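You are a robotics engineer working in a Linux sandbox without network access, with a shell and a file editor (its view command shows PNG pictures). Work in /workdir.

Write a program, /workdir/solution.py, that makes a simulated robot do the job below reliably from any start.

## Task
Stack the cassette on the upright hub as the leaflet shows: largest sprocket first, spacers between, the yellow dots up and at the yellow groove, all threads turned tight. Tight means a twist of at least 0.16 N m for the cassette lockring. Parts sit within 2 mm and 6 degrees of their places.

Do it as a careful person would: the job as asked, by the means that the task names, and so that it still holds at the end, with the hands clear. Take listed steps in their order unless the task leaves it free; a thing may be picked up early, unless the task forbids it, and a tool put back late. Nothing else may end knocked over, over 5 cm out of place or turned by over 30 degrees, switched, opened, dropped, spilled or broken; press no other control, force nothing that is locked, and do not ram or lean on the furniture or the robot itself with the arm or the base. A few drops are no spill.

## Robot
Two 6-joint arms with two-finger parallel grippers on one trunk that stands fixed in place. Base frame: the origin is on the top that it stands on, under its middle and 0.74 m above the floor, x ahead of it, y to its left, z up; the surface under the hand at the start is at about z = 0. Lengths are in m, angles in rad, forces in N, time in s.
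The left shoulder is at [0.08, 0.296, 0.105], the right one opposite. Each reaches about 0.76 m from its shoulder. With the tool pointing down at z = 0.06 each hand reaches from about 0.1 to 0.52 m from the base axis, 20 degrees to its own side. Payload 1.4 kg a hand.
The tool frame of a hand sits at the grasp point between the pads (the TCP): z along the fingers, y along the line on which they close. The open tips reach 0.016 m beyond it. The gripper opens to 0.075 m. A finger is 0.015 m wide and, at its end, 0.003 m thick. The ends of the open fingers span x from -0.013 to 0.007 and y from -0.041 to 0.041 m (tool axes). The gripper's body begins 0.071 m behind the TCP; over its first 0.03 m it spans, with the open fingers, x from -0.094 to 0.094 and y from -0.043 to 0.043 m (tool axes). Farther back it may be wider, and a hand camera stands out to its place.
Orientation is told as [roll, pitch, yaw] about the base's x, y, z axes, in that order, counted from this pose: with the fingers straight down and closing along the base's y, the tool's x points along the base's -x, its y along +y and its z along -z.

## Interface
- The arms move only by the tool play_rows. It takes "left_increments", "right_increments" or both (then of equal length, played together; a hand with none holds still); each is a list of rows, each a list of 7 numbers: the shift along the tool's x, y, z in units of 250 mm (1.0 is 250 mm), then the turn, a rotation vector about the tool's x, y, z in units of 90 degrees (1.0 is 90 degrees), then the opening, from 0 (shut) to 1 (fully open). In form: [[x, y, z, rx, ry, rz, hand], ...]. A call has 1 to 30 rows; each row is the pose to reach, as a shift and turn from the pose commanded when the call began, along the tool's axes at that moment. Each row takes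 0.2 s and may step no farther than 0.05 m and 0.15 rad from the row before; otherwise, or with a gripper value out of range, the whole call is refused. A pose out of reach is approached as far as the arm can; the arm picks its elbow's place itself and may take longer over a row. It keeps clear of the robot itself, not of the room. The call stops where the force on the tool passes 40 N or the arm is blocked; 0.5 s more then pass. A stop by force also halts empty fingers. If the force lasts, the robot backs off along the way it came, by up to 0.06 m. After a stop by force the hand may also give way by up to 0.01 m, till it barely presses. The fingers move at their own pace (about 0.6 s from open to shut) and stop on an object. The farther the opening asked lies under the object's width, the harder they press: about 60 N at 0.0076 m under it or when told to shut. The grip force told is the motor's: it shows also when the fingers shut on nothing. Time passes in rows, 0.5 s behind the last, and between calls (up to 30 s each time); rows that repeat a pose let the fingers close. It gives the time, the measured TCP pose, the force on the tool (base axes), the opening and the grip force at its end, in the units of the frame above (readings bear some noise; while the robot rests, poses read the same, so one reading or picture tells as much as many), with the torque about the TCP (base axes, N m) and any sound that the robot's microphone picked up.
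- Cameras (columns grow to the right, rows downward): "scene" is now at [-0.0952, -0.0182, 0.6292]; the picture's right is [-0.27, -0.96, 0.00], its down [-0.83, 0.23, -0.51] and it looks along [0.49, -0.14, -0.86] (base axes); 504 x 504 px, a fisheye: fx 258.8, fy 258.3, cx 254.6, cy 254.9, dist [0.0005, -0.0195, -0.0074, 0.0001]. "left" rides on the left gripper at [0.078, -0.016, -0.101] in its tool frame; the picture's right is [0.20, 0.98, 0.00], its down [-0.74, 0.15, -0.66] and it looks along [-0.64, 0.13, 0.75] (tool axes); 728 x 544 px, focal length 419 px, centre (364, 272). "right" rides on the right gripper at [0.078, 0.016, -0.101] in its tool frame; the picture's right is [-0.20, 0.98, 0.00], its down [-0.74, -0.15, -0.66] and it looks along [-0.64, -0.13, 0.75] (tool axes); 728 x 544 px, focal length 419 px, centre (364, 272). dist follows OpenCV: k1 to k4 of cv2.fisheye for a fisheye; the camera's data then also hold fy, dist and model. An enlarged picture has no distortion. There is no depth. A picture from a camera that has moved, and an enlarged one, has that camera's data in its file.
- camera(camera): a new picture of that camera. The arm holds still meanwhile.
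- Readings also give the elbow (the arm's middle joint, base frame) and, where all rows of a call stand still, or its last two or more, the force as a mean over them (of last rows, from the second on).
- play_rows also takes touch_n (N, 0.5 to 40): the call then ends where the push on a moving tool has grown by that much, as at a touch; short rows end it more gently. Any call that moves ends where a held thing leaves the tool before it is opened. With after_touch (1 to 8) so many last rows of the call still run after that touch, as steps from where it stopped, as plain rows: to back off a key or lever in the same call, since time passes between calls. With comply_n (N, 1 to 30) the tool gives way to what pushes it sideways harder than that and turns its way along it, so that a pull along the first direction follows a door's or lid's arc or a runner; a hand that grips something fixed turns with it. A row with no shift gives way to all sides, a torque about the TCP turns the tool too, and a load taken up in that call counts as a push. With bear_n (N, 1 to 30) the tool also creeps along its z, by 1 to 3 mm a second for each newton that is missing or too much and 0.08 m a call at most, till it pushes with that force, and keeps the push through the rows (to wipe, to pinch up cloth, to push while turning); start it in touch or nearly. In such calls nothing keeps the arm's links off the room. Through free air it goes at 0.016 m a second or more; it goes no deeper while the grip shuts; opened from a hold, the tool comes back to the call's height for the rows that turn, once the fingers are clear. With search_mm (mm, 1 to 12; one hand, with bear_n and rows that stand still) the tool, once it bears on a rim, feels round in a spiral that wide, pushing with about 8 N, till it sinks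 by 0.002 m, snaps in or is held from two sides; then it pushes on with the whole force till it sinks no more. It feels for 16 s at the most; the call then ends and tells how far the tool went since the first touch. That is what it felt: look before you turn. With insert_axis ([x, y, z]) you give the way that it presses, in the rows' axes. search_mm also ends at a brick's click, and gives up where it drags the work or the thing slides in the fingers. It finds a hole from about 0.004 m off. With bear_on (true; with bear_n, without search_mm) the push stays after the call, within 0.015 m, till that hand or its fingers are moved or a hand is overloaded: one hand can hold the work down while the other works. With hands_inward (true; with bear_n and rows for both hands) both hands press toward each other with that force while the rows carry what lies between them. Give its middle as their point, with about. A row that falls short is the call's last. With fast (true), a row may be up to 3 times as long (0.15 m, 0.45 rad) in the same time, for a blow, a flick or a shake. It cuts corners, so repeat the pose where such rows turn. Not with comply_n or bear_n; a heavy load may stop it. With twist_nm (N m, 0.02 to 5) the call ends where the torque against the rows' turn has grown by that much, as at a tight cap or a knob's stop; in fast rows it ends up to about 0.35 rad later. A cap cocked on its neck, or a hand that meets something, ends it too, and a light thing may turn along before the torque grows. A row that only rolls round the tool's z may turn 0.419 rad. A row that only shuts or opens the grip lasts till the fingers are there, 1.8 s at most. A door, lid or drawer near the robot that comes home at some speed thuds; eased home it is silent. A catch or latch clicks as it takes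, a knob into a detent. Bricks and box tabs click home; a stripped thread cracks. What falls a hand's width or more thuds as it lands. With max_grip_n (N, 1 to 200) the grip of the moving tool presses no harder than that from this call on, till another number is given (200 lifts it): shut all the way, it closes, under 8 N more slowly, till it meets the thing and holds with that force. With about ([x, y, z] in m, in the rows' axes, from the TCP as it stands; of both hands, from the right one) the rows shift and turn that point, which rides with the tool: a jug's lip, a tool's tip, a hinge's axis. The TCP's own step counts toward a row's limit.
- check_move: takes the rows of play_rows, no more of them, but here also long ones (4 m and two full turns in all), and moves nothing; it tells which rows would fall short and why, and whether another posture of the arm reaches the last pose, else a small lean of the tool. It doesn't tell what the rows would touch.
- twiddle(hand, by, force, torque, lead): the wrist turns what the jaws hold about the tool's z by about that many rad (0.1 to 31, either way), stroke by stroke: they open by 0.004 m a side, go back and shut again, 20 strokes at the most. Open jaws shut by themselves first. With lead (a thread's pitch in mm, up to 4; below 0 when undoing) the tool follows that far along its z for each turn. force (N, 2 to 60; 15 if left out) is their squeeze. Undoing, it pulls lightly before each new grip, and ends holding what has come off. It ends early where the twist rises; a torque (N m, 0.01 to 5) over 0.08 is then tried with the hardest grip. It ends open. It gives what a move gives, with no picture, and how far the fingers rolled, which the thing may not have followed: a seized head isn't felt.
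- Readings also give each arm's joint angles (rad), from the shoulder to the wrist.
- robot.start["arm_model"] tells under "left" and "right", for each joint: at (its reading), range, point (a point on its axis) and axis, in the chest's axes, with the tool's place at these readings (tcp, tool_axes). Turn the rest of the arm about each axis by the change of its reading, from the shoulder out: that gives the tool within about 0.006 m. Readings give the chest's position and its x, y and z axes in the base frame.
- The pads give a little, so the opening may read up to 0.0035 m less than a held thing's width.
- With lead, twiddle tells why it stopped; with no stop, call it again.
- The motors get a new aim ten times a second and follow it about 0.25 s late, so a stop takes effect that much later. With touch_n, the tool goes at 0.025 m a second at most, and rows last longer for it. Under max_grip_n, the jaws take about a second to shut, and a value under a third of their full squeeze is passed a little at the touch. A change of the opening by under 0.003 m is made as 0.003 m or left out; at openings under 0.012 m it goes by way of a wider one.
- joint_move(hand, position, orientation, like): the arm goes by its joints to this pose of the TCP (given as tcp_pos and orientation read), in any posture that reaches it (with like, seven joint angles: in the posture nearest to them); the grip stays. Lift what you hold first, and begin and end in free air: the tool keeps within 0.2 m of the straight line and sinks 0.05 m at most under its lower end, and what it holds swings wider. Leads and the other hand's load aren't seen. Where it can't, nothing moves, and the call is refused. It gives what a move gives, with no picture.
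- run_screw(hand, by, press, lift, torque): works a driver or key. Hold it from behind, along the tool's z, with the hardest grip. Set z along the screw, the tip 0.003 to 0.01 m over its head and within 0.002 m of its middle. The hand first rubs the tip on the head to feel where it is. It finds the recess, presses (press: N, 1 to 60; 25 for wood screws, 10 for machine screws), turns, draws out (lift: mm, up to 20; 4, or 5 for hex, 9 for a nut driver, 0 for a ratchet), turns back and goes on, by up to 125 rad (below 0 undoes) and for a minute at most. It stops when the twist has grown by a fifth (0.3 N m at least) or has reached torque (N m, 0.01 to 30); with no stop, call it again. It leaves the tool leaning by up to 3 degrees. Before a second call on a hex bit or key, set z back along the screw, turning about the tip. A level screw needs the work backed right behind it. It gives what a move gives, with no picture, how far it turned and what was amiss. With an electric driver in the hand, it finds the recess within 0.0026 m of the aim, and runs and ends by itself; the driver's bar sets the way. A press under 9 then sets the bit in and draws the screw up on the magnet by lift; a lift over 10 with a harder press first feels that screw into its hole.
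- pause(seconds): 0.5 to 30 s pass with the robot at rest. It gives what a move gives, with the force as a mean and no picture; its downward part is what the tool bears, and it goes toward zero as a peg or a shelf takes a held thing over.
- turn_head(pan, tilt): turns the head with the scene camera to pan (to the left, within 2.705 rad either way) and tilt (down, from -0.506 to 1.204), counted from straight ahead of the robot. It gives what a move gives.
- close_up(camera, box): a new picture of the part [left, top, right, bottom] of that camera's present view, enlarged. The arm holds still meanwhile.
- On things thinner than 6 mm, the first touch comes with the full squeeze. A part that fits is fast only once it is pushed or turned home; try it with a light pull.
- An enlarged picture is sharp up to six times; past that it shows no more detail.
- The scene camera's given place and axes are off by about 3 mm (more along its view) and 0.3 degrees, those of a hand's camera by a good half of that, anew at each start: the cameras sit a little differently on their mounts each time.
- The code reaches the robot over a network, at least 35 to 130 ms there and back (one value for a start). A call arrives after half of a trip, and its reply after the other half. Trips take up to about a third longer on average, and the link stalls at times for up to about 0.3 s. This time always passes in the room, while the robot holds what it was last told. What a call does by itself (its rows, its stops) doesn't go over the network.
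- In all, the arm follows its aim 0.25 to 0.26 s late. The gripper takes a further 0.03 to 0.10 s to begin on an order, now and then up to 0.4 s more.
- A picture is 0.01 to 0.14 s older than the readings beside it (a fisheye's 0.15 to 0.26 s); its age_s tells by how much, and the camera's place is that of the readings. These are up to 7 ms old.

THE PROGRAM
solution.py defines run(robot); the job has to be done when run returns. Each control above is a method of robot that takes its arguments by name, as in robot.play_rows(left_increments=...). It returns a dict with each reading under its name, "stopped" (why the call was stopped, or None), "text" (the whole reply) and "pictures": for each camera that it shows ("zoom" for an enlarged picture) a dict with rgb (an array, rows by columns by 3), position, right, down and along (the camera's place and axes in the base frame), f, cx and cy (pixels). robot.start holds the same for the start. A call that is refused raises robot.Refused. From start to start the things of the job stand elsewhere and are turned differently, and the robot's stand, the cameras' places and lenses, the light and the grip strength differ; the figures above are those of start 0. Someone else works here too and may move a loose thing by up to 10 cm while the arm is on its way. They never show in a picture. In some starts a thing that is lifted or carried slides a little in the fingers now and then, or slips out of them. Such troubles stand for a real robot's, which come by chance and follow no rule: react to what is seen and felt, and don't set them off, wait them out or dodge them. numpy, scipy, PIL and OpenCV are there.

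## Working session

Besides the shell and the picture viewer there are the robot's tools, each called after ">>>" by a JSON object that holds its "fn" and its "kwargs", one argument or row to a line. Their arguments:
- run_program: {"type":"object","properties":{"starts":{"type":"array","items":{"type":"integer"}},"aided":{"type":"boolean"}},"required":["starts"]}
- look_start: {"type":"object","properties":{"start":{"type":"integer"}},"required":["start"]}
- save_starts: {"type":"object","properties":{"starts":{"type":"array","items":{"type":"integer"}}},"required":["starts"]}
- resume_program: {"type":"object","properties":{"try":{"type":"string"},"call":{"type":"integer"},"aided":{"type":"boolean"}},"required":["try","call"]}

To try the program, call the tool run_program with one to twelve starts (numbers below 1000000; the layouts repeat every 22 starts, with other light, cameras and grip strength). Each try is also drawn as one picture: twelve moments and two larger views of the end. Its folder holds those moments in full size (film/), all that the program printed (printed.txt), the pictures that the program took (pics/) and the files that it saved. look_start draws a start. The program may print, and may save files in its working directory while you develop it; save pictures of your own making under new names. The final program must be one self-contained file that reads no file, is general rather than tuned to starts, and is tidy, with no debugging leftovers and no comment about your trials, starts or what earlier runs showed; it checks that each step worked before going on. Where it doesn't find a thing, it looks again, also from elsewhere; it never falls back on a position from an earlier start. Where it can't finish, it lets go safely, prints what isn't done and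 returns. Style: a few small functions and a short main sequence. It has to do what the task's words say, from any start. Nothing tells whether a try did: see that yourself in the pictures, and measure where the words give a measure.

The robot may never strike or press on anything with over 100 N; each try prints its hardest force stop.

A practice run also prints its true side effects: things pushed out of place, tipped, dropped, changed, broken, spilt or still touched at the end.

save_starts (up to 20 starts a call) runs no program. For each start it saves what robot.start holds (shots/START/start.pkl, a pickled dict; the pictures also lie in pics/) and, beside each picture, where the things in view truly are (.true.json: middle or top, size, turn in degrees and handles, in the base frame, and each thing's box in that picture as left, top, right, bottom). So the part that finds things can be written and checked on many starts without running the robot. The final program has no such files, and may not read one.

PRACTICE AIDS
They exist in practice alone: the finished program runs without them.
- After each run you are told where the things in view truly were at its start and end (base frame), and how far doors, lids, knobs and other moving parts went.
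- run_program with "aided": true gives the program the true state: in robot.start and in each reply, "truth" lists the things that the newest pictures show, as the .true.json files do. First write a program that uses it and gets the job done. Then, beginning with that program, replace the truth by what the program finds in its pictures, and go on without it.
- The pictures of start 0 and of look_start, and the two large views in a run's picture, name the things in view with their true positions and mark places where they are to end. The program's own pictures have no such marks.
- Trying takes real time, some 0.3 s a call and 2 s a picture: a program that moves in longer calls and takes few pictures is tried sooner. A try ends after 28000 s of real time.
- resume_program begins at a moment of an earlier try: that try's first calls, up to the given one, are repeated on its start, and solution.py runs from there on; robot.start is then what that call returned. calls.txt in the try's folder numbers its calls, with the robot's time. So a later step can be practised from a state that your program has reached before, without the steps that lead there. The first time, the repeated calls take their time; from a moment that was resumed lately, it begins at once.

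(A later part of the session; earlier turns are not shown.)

```bash
cd /workdir && cat src/a_geo.py src/b_arm.py
```

```text
"""Stacks the ten-speed cassette on its hub and turns the lockring tight."""
import contextlib
import itertools

import cv2
import numpy as np
from numpy.linalg import inv, norm
from scipy import fft, ndimage, optimize
from scipy.spatial.transform import Rotation

X, Y, Z = np.eye(3)
RANDOM = np.random.default_rng(0)


class Trouble(Exception):
    """A step did not work."""


class Dropped(Exception):
    """A part has left the hand."""


def retry(times, step, recover):
    """Gives what the step gives; after a trouble it recovers and tries again."""
    for _ in range(times - 1):
        try:
            return step()
        except Trouble:
            recover()
    return step()


# ---------------------------------------------------------------- poses (4 x 4, also in batches)

def pose(place=(0, 0, 0), axes=np.eye(3)):
    place, axes = np.asarray(place, float), np.asarray(axes)
    T = np.zeros(np.broadcast_shapes(place.shape[:-1], axes.shape[:-2]) + (4, 4))
    T[..., :3, :3], T[..., :3, 3], T[..., 3, 3] = axes, place, 1
    return T


def turn(axis, angle):
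    K = np.cross(np.eye(3), axis)
    angle = np.asarray(angle, float)[..., None, None]
    return pose(axes=np.eye(3) + np.sin(angle) * K + (1 - np.cos(angle)) * K @ K)


def twist(v):
    return pose(v[..., :3], Rotation.from_rotvec(v[..., 3:]).as_matrix())


def untwist(T):
    return np.concatenate([T[..., :3, 3], Rotation.from_matrix(T[..., :3, :3]).as_rotvec()], -1)


def moved(T, by):
    return pose(by) @ T


def lifted(T, height):
    return moved(T, np.multiply.outer(height, Z))


def apply(T, points):
    return points @ np.swapaxes(T[..., :3, :3], -1, -2) + T[..., None, :3, 3]


def unit(v):
    return v / (norm(v, axis=-1, keepdims=True) + 1e-12)


def heading(T):
    return np.arctan2(T[1, 0], T[0, 0])


def level(T):
    return pose(T[:3, 3]) @ turn(Z, heading(T)) @ turn(X, np.pi * (T[2, 2] < 0))


def wrap(angle):
    return (angle + np.pi) % (2 * np.pi) - np.pi


def grid(*values):
    return [v.ravel() for v in np.meshgrid(*values, indexing="ij")]


def line(start, end, step=0.02, angle=0.1):
    """The poses of a straight move, without its start."""
    v = untwist(inv(start) @ end)
    n = int(max(norm(v[:3]) / step, norm(v[3:]) / angle)) + 1
    return start @ twist(np.outer(np.arange(1, n + 1) / n, v))


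# ---------------------------------------------------------------- kinematics of an arm

DOWN = pose(axes=np.diag([-1.0, 1, -1]))
FLANGE = pose([0.1663, 0, -0.044]) @ turn(Y, np.pi / 2)
UPPER_ARM, FOREARM, BEND = 0.264, np.hypot(0.245, 0.06), np.arctan2(0.06, 0.245)
LOW = np.array([-2.58, -1.536, 0.35, -1.476, -1.45, -2.059])
HIGH = np.array([2.58, 2.059, 3.054, 1.536, 1.45, 2.059])


def links(base, q):
    """The poses of upper arm, forearm, wrist and tool."""
    upper = pose(base) @ turn(Z, q[..., 0]) @ pose([0.02, 0, 0]) @ turn(Y, q[..., 1])
    fore = upper @ pose([0, 0, UPPER_ARM]) @ turn(Y, q[..., 2] - np.pi / 2)
    wrist = fore @ pose([0.245, 0, 0.06]) @ turn(Y, q[..., 3])
    return upper, fore, wrist, wrist @ pose([0.074, 0, 0]) @ turn(Z, q[..., 4]) @ turn(X, q[..., 5]) @ FLANGE


def joints(base, T):
    """The joint angles for a tool pose; out of reach they lie beyond the elbow's range."""
    W = T @ inv(FLANGE)
    x, y, z = np.moveaxis(W[..., :3, 3] - base, -1, 0)
    swing = np.arctan2(y, x)
    M = turn(Z, -swing) @ W
    pitch = np.arctan2(-M[..., 2, 0], M[..., 0, 0])
    out, up = np.hypot(x, y) - 0.02 - 0.074 * np.cos(pitch), z + 0.074 * np.sin(pitch)
    elbow = np.arccos(np.clip((out**2 + up**2 - UPPER_ARM**2 - FOREARM**2) / (2 * UPPER_ARM * FOREARM), -1, 1))
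    shoulder = np.arctan2(out, up) - np.arctan2(FOREARM * np.sin(elbow), UPPER_ARM + FOREARM * np.cos(elbow))
    return np.stack([swing, shoulder, elbow + BEND, pitch - shoulder - elbow - BEND + np.pi / 2,
                     np.arcsin(np.clip(M[..., 1, 0], -1, 1)), np.arctan2(-M[..., 1, 2], M[..., 1, 1])], -1)


class Solid:
    """An obstacle: a box with the given half sizes, rounded about its z by radius."""

    def __init__(self, place, half, radius=0.0):
        self.inverse, self.half, self.radius = inv(place), np.array(half), radius

    def gap(self, balls):
        d = abs(apply(self.inverse, balls[..., :3])) - self.half
        side = np.hypot(np.maximum(d[..., 0], 0), np.maximum(d[..., 1], 0)) - self.radius
        return (np.hypot(np.maximum(side, 0), np.maximum(d[..., 2], 0)) - balls[..., 3]).min(-1)


def post(place, radius, bottom, top):
    return Solid(pose([place[0], place[1], (bottom + top) / 2]), [0, 0, (top - bottom) / 2], radius)


def carried(T, balls):
    centres = apply(T, balls[:, :3])
    return np.concatenate([centres, np.broadcast_to(balls[:, 3:], centres.shape[:-1] + (1,))], -1)


def gap_between(a, b):
    gaps = [(norm(a[..., :3] - ball[..., None, :3], axis=-1) - a[..., 3] - ball[..., 3:]).min(-1)
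            for ball in np.moveaxis(b, -2, 0)]
    return np.min(gaps, 0)


# Balls (x, y, z, radius) that cover the links.
UPPER_BALLS = np.array([(0, 0, z, r) for z, r in ((0, 0.036), (0.041, 0.036), (0.1, 0.028), (0.15, 0.03), (0.21, 0.032), (0.264, 0.042))])
FORE_BALLS = np.array([(x, 0, 0.06, 0.038) for x in (0.03, 0.085, 0.14, 0.19, 0.245)])
WRIST_BALLS = np.array([(0.04, 0, 0.02, 0.042), (0.074, 0, 0.065, 0.042)])
HAND_BALLS = np.array([(-0.044, 0, z, 0.032) for z in (-0.125, -0.165)]
                      + [(x, y, -0.083, 0.026) for x in (-0.075, -0.043, -0.011) for y in (-0.026, 0.026)])


def camera_balls(side):
    return np.array([(0.085, -0.016 * side, -0.112, 0.026), (0.035, -0.008 * side, -0.113, 0.016)])


def finger_balls(width):
    """From the roots to the two tips."""
    plate = ((-0.081, -0.063, 0.016), (-0.042, -0.055, 0.015), (-0.005, -0.055, 0.0185), (-0.028, -0.027, 0.009),
             (-0.004, -0.024, 0.009), (-0.008, -0.005, 0.007), (0.001, 0.009, 0.005))
    return np.array([(x, s * (width / 2 + r - 0.003), z, r) for x, z, r in plate for s in (1, -1)])


# ---------------------------------------------------------------- an arm

FULL_OPENING = 0.075
ROW_UNITS = np.repeat([0.25, np.pi / 2], 3)
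ERROR_SPREAD = np.r_[np.radians([1, 0.4, 0.4, 1, 1, 5]), 0.01, 0.01, 0.01]
PARKED = {"left": (1.8, -0.3, 1.5, 0.5, 0, 0), "right": (-2.0, 0.2, 1.1, 0.6, 0, 0)}
WRIST_SLACK = np.array([0, 0, 0, 0.06, 0.086, 0])
TRUNK = Solid(pose(0.035 * X) @ turn(Y, -0.37), [0, 0, 0.7], 0.034)
OUT_OF_SIGHT = (-2.45, 1.0, 0.6, -1.0, 0, 0)
SHOULDER_BALLS, FINGER_BALLS = 2, len(finger_balls(0))


class Arm:
    """Takes and gives true poses: the readings are corrected by joint offsets and a shift of the base."""

    def __init__(self, robot, hand, obstacles):
        self.robot, self.hand, self.obstacles = robot, hand, obstacles
        self.side = 1 if hand == "left" else -1
        self.base = np.array([0.06, 0.3 * self.side, 0.105])
        self.error = np.zeros(9)
        self.reply = robot.start
        self.told = self.reading
        self.opening = min(self.width, FULL_OPENING)
        self.part, self.hold, self.span, self.way_back = None, np.eye(4), 0.0, None
        self.other, self.barred = None, []
        self.picture, self.mount, self.clearest = None, None, -1.0

    def find_fingers(self):
        """The fingertips show where the hand's camera truly sits; the clearest picture of them counts."""
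        self.picture = self.robot.camera(camera=self.hand)["pictures"][self.hand]
        view, model, T = View(self.picture), finger_model(self.width), self.reading
        starts = view.ranked(model, T, moved(T, RANDOM.normal(0, 0.0025, (6000, 3))), 0.0005)[:12]
        fit = best_fit(view.fit(model, start, [0.002] * 3 + [0.0001, 0.0001, 0.003], T) for start in starts)
        if fit.share > self.clearest:
            self.mount, self.clearest = pose(-(inv(T) @ fit.place)[:3, 3]) @ inv(T) @ camera_pose(self.picture), fit.share

    @property
    def reading(self):
        axes = Rotation.from_euler("xyz", self.reply[self.hand + "_orientation"]).as_matrix()
        return pose(self.reply[self.hand + "_tcp_pos"], axes) @ DOWN

    @property
    def width(self):
        return self.reply[self.hand + "_gripper_width"]

    @property
    def tool(self):
        return self.corrected(self.reading)

    @property
    def aim(self):
        return self.corrected(self.told)

    @property
    def held(self):
        """The pose of the part in the hand; hold is the tool's pose in that part's frame."""
        return self.tool @ inv(self.hold)

    @property
    def lag(self):
        return self.aim @ inv(self.tool)

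    def forward(self, q):
        return links(self.base + self.error[6:], q + self.error[:6])[-1]

    def inverse(self, T):
        return joints(self.base + self.error[6:], T) - self.error[:6]

    def corrected(self, reading):
        return self.forward(joints(self.base, reading))

    def balls(self, q, width, error):
        """The balls round upper arm, forearm with wrist, camera, and hand with fingers."""
        upper, fore, wrist, tool = links(self.base + error[6:], q + error[:6])
        return (carried(upper, UPPER_BALLS), np.concatenate([carried(fore, FORE_BALLS), carried(wrist, WRIST_BALLS)], -2),
                carried(tool, camera_balls(self.side)), carried(tool, np.r_[HAND_BALLS, finger_balls(width)]))

    def body(self):
        return np.concatenate(self.balls(self.inverse(self.tool), max(self.width, self.opening), self.error))

    def load(self, q):
        """The balls round the held part, if there is one."""
        return [carried(self.forward(q) @ inv(self.hold), self.part.balls())] if self.part else []

    def room_to_robot(self, q, width, load):
        """The robot keeps clear of itself by its readings, so the arm's errors don't count here."""
        upper, fore, camera, grip = self.balls(q, width, 0 * self.error)
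        grip = np.concatenate([grip, *load], -2)
        plate, whole = Solid(pose(self.base * (1, 1, 0)), [0.034, 0.093, 0.049]), np.concatenate([upper, fore, camera, grip], -2)
        gaps = [TRUNK.gap(whole), post(self.other.base, 0.06, 0, 0.14).gap(whole), norm(fore[:, -1, :2] - self.base[:2], axis=-1) - 0.08]
        for balls, margin in ((camera, 0.002), (grip, 0.011)):
            gaps += [plate.gap(balls) - margin, gap_between(balls, upper) - margin]
        return np.min(gaps, 0)

    def room(self, q, width=None, near=()):
        """The least distance to anything, with 0.1 rad to a joint's end counting as 0.02 m.

        The fingers may touch the obstacles that are named in near."""
        q, width = np.asarray(q), width or max(self.width, self.opening)
        play = np.minimum(q - LOW, HIGH - q)
        inside = (play + WRIST_SLACK).min(-1) > 0
        room = np.where(inside, 0.005 + np.maximum(0.15 * play, 0.05 * play).min(-1), -0.01)
        if not inside.any():
            return room
        q = q[inside]
        load = [] if near else self.load(q)
        whole = np.concatenate([*self.balls(q, width, self.error), *load], -2)[:, SHOULDER_BALLS:]
        spare_reach = (UPPER_ARM + FOREARM) / 8 * (q[:, 2] - BEND) ** 2
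        gaps = [room[inside], spare_reach, self.room_to_robot(q, width, load)]
        gaps += [0.06 * norm(q - barred, axis=-1) for barred in self.barred]
        gaps += [solid.gap(whole[:, :-FINGER_BALLS] if name in near else whole) for name, solid in self.obstacles()]
        if not near:
            other = np.concatenate([self.other.body(), *self.other.load(self.other.inverse(self.other.tool))])
            gaps.append(gap_between(whole, other) - 0.015)
        room[inside] = np.min(gaps, 0)
        return room

    def reachable(self, poses):
        """The joint angles for the poses; where the wrist can't bend that far, the tool leans outward."""
        for _ in range(6):
            q = self.inverse(poses)
            excess = np.maximum(q[:, 3] - HIGH[3] + 0.004, 0)
            poses = pose(poses[:, :3, 3]) @ twist(np.c_[0 * q[:, :3], polar(excess / 2, q[:, 0] - np.pi / 2)]) @ pose(axes=poses[:, :3, :3])
        return q

    def rows(self, poses, opening):
        steps = untwist(inv(self.told) @ poses) / ROW_UNITS
        return {self.hand + "_increments": [[*map(float, step), float(opening / FULL_OPENING)] for step in steps]}

    def play(self, poses, opening=None, **options):
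        """Moves through the poses; gives the reason if it ended early."""
        self.opening = self.opening if opening is None else opening
        poses = links(self.base, self.reachable(np.array([*line(self.aim, poses[0], 0.048, 0.145)[:-1], *poses])))[-1]
        for i in range(0, len(poses), 30):
            try:
                self.reply = self.robot.play_rows(**self.rows(poses[i:i + 30], self.opening), **options)
            except self.robot.Refused:
                return "refused"
            self.told = poses[i:i + 30][-1]
            reason = self.reply["stopped"] or "out of reach" * ("out of reach" in self.reply["text"])
            if reason:
                self.aim_anew()
                return reason
        return ""

    def aim_anew(self):
        """After a call that ended early, the commanded pose is set to the measured one."""
        self.told = self.reading
        if "now the measured" not in self.reply["text"]:
            with contextlib.suppress(self.robot.Refused):
                self.reply = self.robot.joint_move(hand=self.hand, position=self.reply[self.hand + "_tcp_pos"],
                                                   orientation=self.reply[self.hand + "_orientation"])

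    def follow(self, poses, opening=None, **options):
        reason = self.play(poses, opening, **options)
        if self.part and ("left the tool" in reason or self.width < max(self.span - 0.005, 0.0002)):
            self.part = None
            raise Dropped
        if reason:
            self.barred.append(self.inverse(self.tool))
            raise Trouble(f"the {self.hand} arm was held up")

    def move(self, T, step=0.02, opening=None, rest=0):
        self.follow([*line(self.aim, T, step)] + [T] * rest, opening)

    def grip(self, opening):
        self.follow([self.aim] * 2, opening, max_grip_n=200)

    def take(self, part, hold, way):
        """Notes the part that the tool has taken out by that way."""
        self.part, self.hold, self.span, self.way_back = part, hold, self.width, way[::-1] @ inv(hold)
        part.taken, part.loose = True, None

    def relax(self):
        """Aims at where the tool is, so that it stops pushing."""
        self.move(self.tool)

    def settle(self, T, across=0.001, height=0.0006):
        """Aims beyond T by what the soft joints fall short of it; since they stick and slip, that may take some tries."""
        for _ in range(8):
            miss = untwist(inv(self.tool) @ T)
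            if (abs(T - self.tool)[:3, 3] < (across, across, height)).all() and norm(miss[3:]) < 0.015:
                return
            if norm((self.tool - self.aim)[:3, 3] / (0.013, 0.013, 0.022)) > 1:
                raise Trouble(f"the {self.hand} hand touches something")
            self.move(self.aim @ twist(0.8 * miss), 0.01)

    def clear_ways(self, starts, ends, tight):
        """Which straight ways in joint space keep their distance; near the tight places less of it will do."""
        clear = np.ones(len(starts), bool)
        for parts in ((0.25, 0.5, 0.75, 1), np.arange(1, 32, 2) / 32, np.arange(1, 64, 2) / 64):
            q = starts[clear, None] + (ends - starts)[clear, None] * np.array(parts)[:, None]
            need = np.min([room - 0.003 + 0.04 * norm(q - place, axis=-1) for place, room in tight], 0)
            clear[clear] = (self.room(q) > np.minimum(0.018, need)).all(-1)
            if not clear.any():
                break
        return clear

    def route(self, start, goal):
        """Grows ways from both ends till two of them can be joined."""
        tight, trees = [(end, self.room(end)) for end in (start, goal)], ([[start]], [[goal]])
        tried = np.zeros((0, 0), bool)
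        for _ in range(40):
            tips = [np.array([way[-1] for way in tree]) for tree in trees]
            lengths = [np.array([norm(np.diff(way, axis=0), axis=1).sum() for way in tree]) for tree in trees]
            cost = np.add.outer(*lengths) + norm(tips[0][:, None] - tips[1], axis=-1)
            tried = np.pad(tried, [(0, now - before) for now, before in zip(cost.shape, tried.shape)])
            cost = np.where(tried, np.inf, cost * RANDOM.uniform(1, 1.3, cost.shape))
            i, j = np.unravel_index(np.argsort(cost, None)[:80], cost.shape)
            tried[i, j] = True
            for k in np.flatnonzero(self.clear_ways(tips[0][i], tips[1][j], tight)):
                return trees[0][i[k]] + trees[1][j[k]][::-1]
            for tree, own, far in zip(trees, tips, (goal, start)):
                parents, spread = RANDOM.integers(len(tree), size=60), RANDOM.uniform(0.1, 0.7, (60, 1))
                vias = own[parents] + RANDOM.uniform(0, 0.4, (60, 1)) * (far - own[parents])
                vias += spread * (RANDOM.normal(size=(60, 6)) - [0, 0.7, 0, 0, 0, 0])
                tree += [tree[parents[k]] + [vias[k]] for k in np.flatnonzero(self.clear_ways(own[parents], vias, tight))]
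        raise Trouble(f"the {self.hand} arm finds no free way")

    def travel(self, T, opening=None):
        """Goes to T round the obstacles."""
        self.opening = self.opening if opening is None else opening
        way = self.route(self.inverse(self.aim), self.inverse(T))
        poses = []
        for a, b in zip(way, way[1:]):
            if norm(b - a) > 1e-6:
                fine = self.forward(np.linspace(a, b, 101))
                steps = untwist(inv(fine[:-1]) @ fine[1:])
                rows = np.maximum(norm(steps[:, :3], axis=1) / 0.046, norm(steps[:, 3:], axis=1) / 0.14).max() * 100
                poses += [*self.forward(np.linspace(a, b, int(rows) + 2)[1:]), self.forward(b)]
        self.follow(poses or [T])

    def rise(self):
        """Takes the fingers straight up, leaning the hand outward so that the wrist can follow."""
        T, parts = self.aim, np.arange(1, 9) / 8
        across = turn(Z, self.inverse(T)[0])[:3, 1]
        self.follow(pose(T[:3, 3] + np.outer(parts, 0.16 * Z)) @ turn(across, -0.8 * parts) @ pose(axes=T[:3, :3]))

    def parked(self, posture=None):
        return self.inverse(self.aim)[0] * self.side > abs((posture or PARKED[self.hand])[0]) - 0.2

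    def park(self, posture=None):
        if not self.parked(posture):
            self.travel(self.forward(np.array(posture or PARKED[self.hand])))

    def look(self, point=None, size=None):
        """A picture from the hand's camera, enlarged to a square of that size round the point."""
        if point is None:
            picture = self.robot.camera(camera=self.hand)["pictures"][self.hand]
        else:
            picture = enlarge(self.robot, self.hand, self.picture, self.tool @ self.mount, point, size)
        axes = self.reading[:3, :3].T @ camera_pose(picture)[:3, :3]
        return View(picture, self.tool @ pose(self.mount[:3, 3], axes))

    def vantage(self, point, toward, distance, spread=0.2, near=None):
        """A free tool pose from which the camera sees the point between the fingers, from about the direction toward."""
        n = 6000
        away = unit(unit(toward) + RANDOM.normal(0, spread, (n, 3)))
        far = distance * RANDOM.uniform(0.85, 1.5, n)
        aside = turn(Y, RANDOM.uniform(-0.08, 0.08, n)) @ turn(X, RANDOM.uniform(-0.32, -0.18, n))
        across = unit(np.cross(away, RANDOM.normal(size=(n, 3))))
        cameras = pose(point + away * far[:, None], np.stack([across, np.cross(across, away), -away], -1)) @ aside
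        tools = cameras @ inv(self.mount)
        q = self.inverse(tools)
        room = self.room(q)
        near = self.inverse(self.aim if near is None else near)
        cost = norm(away - unit(toward), axis=1) + 0.5 * far / distance + 0.15 * norm(q - near, axis=1)
        sight = np.r_[point, 0] + np.c_[away * far[:, None], np.zeros(n)][:, None] * np.linspace(0.15, 1, 8)[:, None]
        cost += 40 * np.maximum(0.04 - room, 0) + 30 * np.maximum(0.05 - gap_between(sight, self.other.body()[:-FINGER_BALLS]), 0)
        if room[cost.argmin()] < 0.015:
            raise Trouble(f"the {self.hand} camera can't get there")
        return tools[cost.argmin()]
```

```bash
cd /workdir && cat src/c_see.py src/d_models.py
```

```text
# ---------------------------------------------------------------- fitting edge models to pictures

TINTS = {"light": [[0.33, 0.34, 0.33]], "dark": [[-0.33, -0.34, -0.33]], "yellow": [[0.5, 0.5, -1]],
         "dot": [[0, 0.7, -0.7]], "blue": [[-1, 0, 1]], "red": [[1, -1, 0]], "any": 0.7 * np.eye(3)}


def camera_pose(picture):
    u, _, v = np.linalg.svd(np.c_[picture["right"], picture["down"], picture["along"]])
    return pose(picture["position"], u @ v)


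def pixels(picture, points):
    """Where points, given in the camera's axes, show in a picture."""
    xy = points[..., :2] / np.maximum(points[..., 2:], 1e-3)
    if "dist" in picture:
        r = norm(xy, axis=-1, keepdims=True) + 1e-9
        xy = xy / r * np.arctan(r) * np.polyval([*picture["dist"][::-1], 1], np.arctan(r) ** 2)
    focal, centre = np.float32([[picture["f"], picture.get("fy", picture["f"])], [picture["cx"], picture["cy"]]])
    return xy * focal + centre - 0.5


def enlarge(robot, camera, picture, place, point, size):
    seen = apply(inv(place), np.array([point]))[0]
    shape = np.array(picture["rgb"].shape[1::-1], float)
    half = min(picture["f"] * size / norm(seen) / shape[1], 1) * shape / 2
    middle = np.clip(pixels(picture, seen) + 0.5, half, shape - half)
    box = [float(v) for v in (*(middle - half), *(middle + half))]
    return robot.close_up(camera=camera, box=box)["pictures"]["zoom"]


def sample(image, spots):
    spots = spots.astype(np.float32)
    values = cv2.remap(image, spots[..., 0], spots[..., 1], cv2.INTER_LINEAR, borderMode=cv2.BORDER_REPLICATE)
    return values.reshape(*spots.shape[:2], -1)


class View:
    """A picture and the pose of its camera."""

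    def __init__(self, picture, place=None):
        self.picture, self.place = picture, camera_pose(picture) if place is None else place
        self.smooth = cv2.GaussianBlur(picture["rgb"].astype(np.float32), (0, 0), 0.8) / 255
        self.tints = {}

    def tint(self, name):
        """The dots may lie in shadow, so their tint doesn't go by brightness."""
        if name not in self.tints:
            shades = self.smooth / (self.smooth.sum(-1, keepdims=True) + 0.1) if name == "dot" else self.smooth
            self.tints[name] = shades @ np.float32(TINTS[name]).T
        return self.tints[name]

    def pixels(self, points):
        return pixels(self.picture, apply(inv(self.place), points))

    def shows(self, spots):
        return ((spots > 2) & (spots < np.array(self.smooth.shape[1::-1]) - 3)).all(-1)

    def scale(self, T):
        return self.picture["f"] / norm(T[:3, 3] - self.place[:3, 3])

    def at_height(self, T, height):
        """T, shifted along the line of sight to that height."""
        sight = T[:3, 3] - self.place[:3, 3]
        return moved(T, sight * (height - T[2, 3]) / sight[2])

    def outline(self, edges, T):
        """The edge points that count from here, their pixels and their outward normals in the picture."""
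        points, along, out = edges((inv(T) @ self.place)[:3, 3])
        spots, ahead, outside = (self.pixels(apply(T, points + 1e-4 * step)) for step in (0, along, out))
        normals = unit(ahead - spots)[:, ::-1] * [-1, 1]
        return points, spots, normals * np.sign(((outside - spots) * normals).sum(1))[:, None]

    def contrast(self, name, spots, across):
        step = sample(self.tint(name), spots - across) - sample(self.tint(name), spots + across)
        return (norm(step, axis=-1) if name == "any" else step[..., 0]) * self.shows(spots)

    def ranked(self, model, T, poses, blur):
        """The poses near T, in the order of how well the model's edges lie on edges in the picture."""
        score = 0
        for name, edges in model:
            points, _, normals = self.outline(edges, T)
            if len(points):
                spots = pixels(self.picture, apply(np.float32(inv(self.place) @ poses), np.float32(points)))
                score += np.clip(self.contrast(name, spots, normals * max(1.5, blur * self.scale(T))), -0.05, 0.12).sum(1)
        return poses[np.argsort(-score)]

    def slide(self, model, T, reach):
        """Shifts T across the line of sight to where the model matches best."""
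        shifts = np.stack(grid(*[np.linspace(-reach, reach, 41)] * 2), -1)
        return self.ranked(model, T, moved(T, shifts[norm(shifts, axis=1) <= reach] @ self.place[:3, :2].T), reach / 20)[0]

    def search(self, mark, model, T, spread):
        """Of many poses that keep the mark where it shows at T, the one that matches best."""
        sight, starts = unit(T[:3, 3] - self.place[:3, 3]), T[None]
        for size, pinned in ((1, mark), (0.3, model)):
            pivots = pose(RANDOM.choice(self.outline(pinned[0][1], T)[0], 1500))
            depths = size * RANDOM.normal(size=1500) / norm(sight @ T[:3, :3] / spread[:3])
            turns = twist(RANDOM.normal(size=(1500, 6)) * np.r_[0.0003, 0.0003, 0.0003, size * np.array(spread[3:])])
            tries = moved(RANDOM.choice(starts, 1500) @ pivots, np.outer(depths, sight)) @ turns @ inv(pivots)
            starts = self.ranked(model, T, tries, 0.0007)[:30]
        return starts[0]

    def find(self, mark, model, guess, reach, spread):
        """Finds a mark of the model within reach of the guess, then the pose round it that fits best."""
        T = self.slide(mark, guess, reach)
        return best_fit(self.fit(model, self.search(mark, model, T, spread), spread, T) for _ in range(4))

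    def probe(self, name, edges, T, reach):
        """For each edge point: how far off the picture's edge lies, how that changes with T, a weight and a tolerance."""
        points, spots, normals = self.outline(edges, T)
        if not len(points):
            return np.zeros(0), np.zeros((0, 6)), np.zeros(0), np.zeros(0)
        rates = np.stack([((self.pixels(apply(T, points + 1e-4 * e)) - spots) * normals).sum(1) for e in (X, Y, Z)], 1) * 1e4
        span = int(max(3, reach * self.scale(T)))
        steps = np.arange(-span, span + 1)
        slope = self.contrast(name, spots[:, None] + normals[:, None] * steps[:, None], normals[:, None]) / 2
        best = np.argmax(slope * (1 - 0.5 * (steps / span) ** 2), 1)
        inner = np.clip(best, 1, 2 * span - 1)
        a, b, c = (slope[np.arange(len(best)), inner + i] for i in (-1, 0, 1))
        off = steps[inner] + np.clip((a - c) / (2 * (a - 2 * b + c) - 1e-9), -1, 1)
        weight = ((best == inner) & (b > 0.008)) * np.minimum(b / 0.03, 1)
        return off, np.c_[rates, np.cross(points, rates)], weight, np.full(len(off), max(1, span / 4))

    def fit(self, model, T, spread, guess=None):
        """The pose near T at which the model fits, within about spread (m and rad, in its own axes) of the guess."""
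        guess, prior = T if guess is None else guess, np.diag(1 / np.square(spread))
        for reach in np.repeat((0.002, 0.0012, 0.0007, 0.0004), 2):
            off, rates, weight, tolerance = map(np.concatenate, zip(*[self.probe(*part, T, reach) for part in model]))
            change, pull = np.zeros(6), prior @ untwist(inv(guess) @ T)
            for _ in range(5):
                trust = weight / (1 + ((off - rates @ change) / tolerance) ** 2) ** 2 / tolerance**2
                firmness = rates.T @ (rates * trust[:, None]) + prior
                change = np.linalg.solve(firmness, rates.T @ (trust * off) - pull)
            T = T @ twist(change)
        return Fit(T, np.mean((weight > 0) & (abs(off - rates @ change) < 1)), firmness)


class Fit:
    """A fitted pose, the share of the model's edges that lie on edges in the picture, and the pose's firmness."""

    def __init__(self, place, share, firmness):
        self.place, self.share, self.firmness = place, share, firmness


def best_fit(fits):
    return max(fits, key=lambda fit: fit.share)


# ---------------------------------------------------------------- the things' shapes
# A model lists (tint, edges); edges(eye) gives points, directions and normals that point away from the tint.

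TEETH = (36, 32, 28, 24, 21, 18, 16, 14, 12, 11)
PLATE, SPACER, COLLAR = 0.0016, 0.00235, 0.0018
SHOULDER, HUB_HEIGHT = -0.0376, 0.162
SLOT_PITCH, RACK_FLOOR = 0.0383, 0.012
RACK_HALF, RAILS_HALF, BOARD_HALF = (0.13, 0.065), (0.125, 0.037), (0.115, 0.175)
# Places on the board, from its middle: x points from the sprockets' row to the spacers.
SPROCKET_PEGS = {14: (-0.071, 0.132, 0.025), 12: (-0.071, 0.042, 0.025), 11: (-0.071, -0.043, 0.025)}
LOCKRING_PEG = (-0.071, -0.128, 0.028)
SPACER_PEGS = [(0.011, 0.108 - 0.072 * i, 0.0272) for i in range(4)] + [(0.081, 0.144 - 0.072 * i, 0.0272) for i in range(5)]


def tip_radius(teeth):
    return 0.00635 / np.sin(np.pi / teeth) + 0.0019


def polar(radius, angle):
    return np.stack([radius * np.cos(angle), radius * np.sin(angle), 0 * angle], -1)


def circle(radius, count, inward=False):
    out = polar(1, np.arange(count) * 2 * np.pi / count)
    return radius * out, -out if inward else out


def polygon(corners):
    points, along, _ = lines([(a, b, Z) for a, b in zip(corners, np.roll(corners, -1, 0))], 0.0015)(None)
    return points, np.cross(along, Z)


def toothed_rim(teeth):
    tip, corners = tip_radius(teeth), []
    for angle in np.pi / 2 + np.arange(teeth) * 2 * np.pi / teeth:
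        corners += [*apply(turn(Z, angle), np.array([(tip, -0.00165, 0), (tip, 0.00165, 0)]))]
        gullet = (tip - 0.0019) * X + polar(0.00395, np.radians(np.linspace(242, 118, 7)))
        corners += [*apply(turn(Z, angle + np.pi / teeth), gullet)]
    return polygon(corners)


def splined_bore():
    angles = np.radians(np.add.outer(40 * np.arange(9), (-4, 4, 16, 24))).ravel()
    return polar(np.tile((0.0165, 0.0165, 0.0176, 0.0176), 9), angles), polar(-1, angles)


def lines(segments, step=0.001):
    rows = []
    for a, b, out in np.array(segments, float).reshape(-1, 3, 3):
        count = max(1, int(norm(b - a) / step))
        rows += [(a + (b - a) * (i + 0.5) / count, unit(b - a), out) for i in range(count)]
    edges = tuple(np.array(rows).reshape(-1, 3, 3).swapaxes(0, 1))
    return lambda eye: edges


def wall(loop, top, bottom, hide=False):
    """The outline of an upright wall along a loop; with hide, only where it faces away from the eye."""
    points, out = loop

    def edges(eye):
        facing = ((eye - points) * out).sum(1) > 0
        heights = np.where(facing == (eye[2] > top), bottom, top)
        keep = ~(facing & hide)
        return (points + np.outer(heights, Z))[keep], np.cross(Z, out)[keep], out[keep]
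    return edges


def plate(loop, half):
    """The edges of a plate's face, and those of its other face where they show."""
    points, out = loop

    def edges(eye):
        facing, face = ((eye - points) * out).sum(1) > 0, np.sign(eye[2]) * half * Z
        normals = np.r_[out, out[facing]]
        return np.r_[points + face, points[facing] - face], np.cross(Z, normals), normals
    return edges


def bevelled(loop, height, bevel):
    points, out = loop

    def edges(eye):
        beyond = ((eye - points) * out).sum(1) < height - eye[2]
        return points + height * Z - bevel * np.where(beyond[:, None], out, Z), np.cross(Z, out), out
    return edges


def placed(model, T):
    def move(edges):
        def moved_edges(eye):
            points, along, out = edges(apply(inv(T), eye[None])[0])
            return apply(T, points), along @ T[:3, :3].T, out @ T[:3, :3].T
        return moved_edges
    return [(name, move(edges)) for name, edges in model]


def beside_hub(model, top):
    """Without the edges that the hub hides, which stands that far out of the part."""
    def trimmed(edges):
        def shown_edges(eye):
            points, along, out = edges(eye)
            sight = points[:, None] + (eye - points)[:, None] * np.linspace(0.2, 1, 5)[:, None] * top / eye[2]
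            keep = norm(sight[..., :2], axis=-1).min(1) > 0.0178
            return points[keep], along[keep], out[keep]
        return shown_edges
    return [(name, trimmed(edges)) for name, edges in model] if top > 0.002 else model


def sprocket_model(teeth, up=np.zeros(3)):
    """x points to the yellow dot, z out of the dot's face. Standing in the rack, only the side that is up shows."""
    def shown(points, out, outside=0.0):
        keep = (points @ up > -0.01) & (norm(points, axis=1) > outside)
        return points[keep], out[keep]

    if teeth == 11:
        edges = [plate(shown(*toothed_rim(teeth), 0.021), PLATE / 2), wall(splined_bore(), COLLAR, COLLAR),
                 wall(circle(0.0203, 50), COLLAR, COLLAR)]
    else:
        edges = [plate(shown(*loop), PLATE / 2) for loop in (toothed_rim(teeth), splined_bore())]
    return [("any", outline) for outline in edges] + dot_model(teeth)


def dot_place(teeth):
    return pose({11: (0.0187, 0, COLLAR), 12: (0.0193, 0, PLATE / 2)}.get(teeth, (0.0205, 0, PLATE / 2)))


def dot_model(teeth):
    return placed([("dot", wall(circle({11: 0.0015, 12: 0.0017}.get(teeth, 0.00225), 16), 0, 0))], dot_place(teeth))


def spacer_model():
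    return [("blue", wall(circle(0.0205, 90), SPACER / 2, -SPACER / 2)),
            ("blue", wall(circle(0.0178, 70, True), SPACER / 2, -SPACER / 2, True))]


def lockring_model():
    """Its frame lies in the middle of its knurled head."""
    knurl = polygon(polar(np.tile((0.02, 0.0192), 48), np.arange(96) * np.pi / 48))
    return [("red", wall(knurl, 0.002, -0.002)), ("red", wall(circle(0.0115, 60, True), 0.0017, -0.002, True))]


def cap_model():
    """The hub's frame lies in the middle of its top, with x toward the yellow groove."""
    return [("light", bevelled(circle(0.00955, 60), -0.001, 0.00047)),
            ("light", bevelled(circle(0.00595, 40, True), -0.001, 0.00047))]


def hub_model(bare=0.036):
    """The hub's top and that much of its splines."""
    def flanks(eye):
        out = polar(1, np.arctan2(eye[1], eye[0]) + np.arccos(0.01722 / norm(eye[:2])) * np.array([1, -1]))
        return lines([(0.01722 * u - 0.004 * Z, 0.01722 * u - min(bare, 0.02) * Z, u) for u in out])(eye)

    def rim(eye):
        points, along, out = wall(circle(0.01497, 80, True), 0, 0)(eye)
        far = ((eye - points) * out).sum(1) > 0
        return points[far], along[far], out[far]

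    def groove(eye):
        sides = [s for s in (1, -1) if s * eye[1] < 0.4 * norm(eye[:2])]
        return lines([((0.01605, s * 0.00262, -0.001), (0.01605, s * 0.00262, 0.002 - bare), s * Y) for s in sides])(eye)

    return cap_model() + [("light", rim)] + [("yellow", groove), ("any", flanks)] * (bare > 0.008)


def finger_model(width):
    segments = []
    for s in (1, -1):
        y = s * width / 2
        segments += [((0.006, y + s * 0.00276, 0.013), (0.006, y + s * 0.0058, -0.004), s * Y),
                     ((-0.00537, y, 0.0149), (-0.01793, y, 0.001), Z - X), ((0.002, y, 0.01492), (-0.006, y, 0.01492), Z)]
        segments += [((0.006, y + s * 0.0003, 0.0142), (0.006, y + s * 0.0024, 0.0142), Z)] * 3
    return [("dark", lines(segments, 0.0007))]


class Part:
    """A sprocket, a spacer or the lockring.

    seat is the height of its middle in the hub's frame once it is stacked, peg its place on the board (the large
    sprockets have none), loose its pose if it has gone astray, and span the width of a grip on its edges."""

    def __init__(self, name, model, radius, seat, teeth=0, peg=None):
        self.name, self.model, self.radius, self.seat, self.teeth = name, model, radius, seat, teeth
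        self.mark, self.rim = (dot_model(teeth), model[:1]) if teeth else (model, model)
        self.peg = None if peg is None else pose(peg) @ turn(Z, np.pi * (teeth > 0))
        self.span = radius - 0.017 if peg is None else 2 * radius
        self.threaded, self.rolled, self.misses = seat > 0, 0.0, 0
        self.taken, self.loose, self.dot_known = False, None, True

    def fits(self, width):
        """Whether fingers that read this width hold the part by its edges."""
        return abs(width + 0.0012 - self.span) < 0.003

    def disc(self, T):
        return Solid(T, [0, 0, PLATE / 2], self.radius)

    def balls(self):
        rings = np.arange(self.radius - 0.007, 0.01, -0.022)
        return np.array([(*point, 0.01) for r in rings for point in circle(r, int(r / 0.0035) + 2)[0]])


def cassette():
    """The parts in the order in which they go on the hub."""
    parts = []
    for i, teeth in enumerate(TEETH):
        bottom = SHOULDER + i * (PLATE + SPACER)
        if i:
            parts.append(Part(f"spacer {i}", spacer_model(), 0.0205, bottom - SPACER / 2, peg=SPACER_PEGS[i - 1]))
        parts.append(Part(f"the {teeth} tooth sprocket", sprocket_model(teeth), tip_radius(teeth), bottom + PLATE / 2,
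                          teeth, SPROCKET_PEGS.get(teeth)))
    return parts + [Part("the lockring", lockring_model(), 0.02, 0.004, peg=LOCKRING_PEG)]
```

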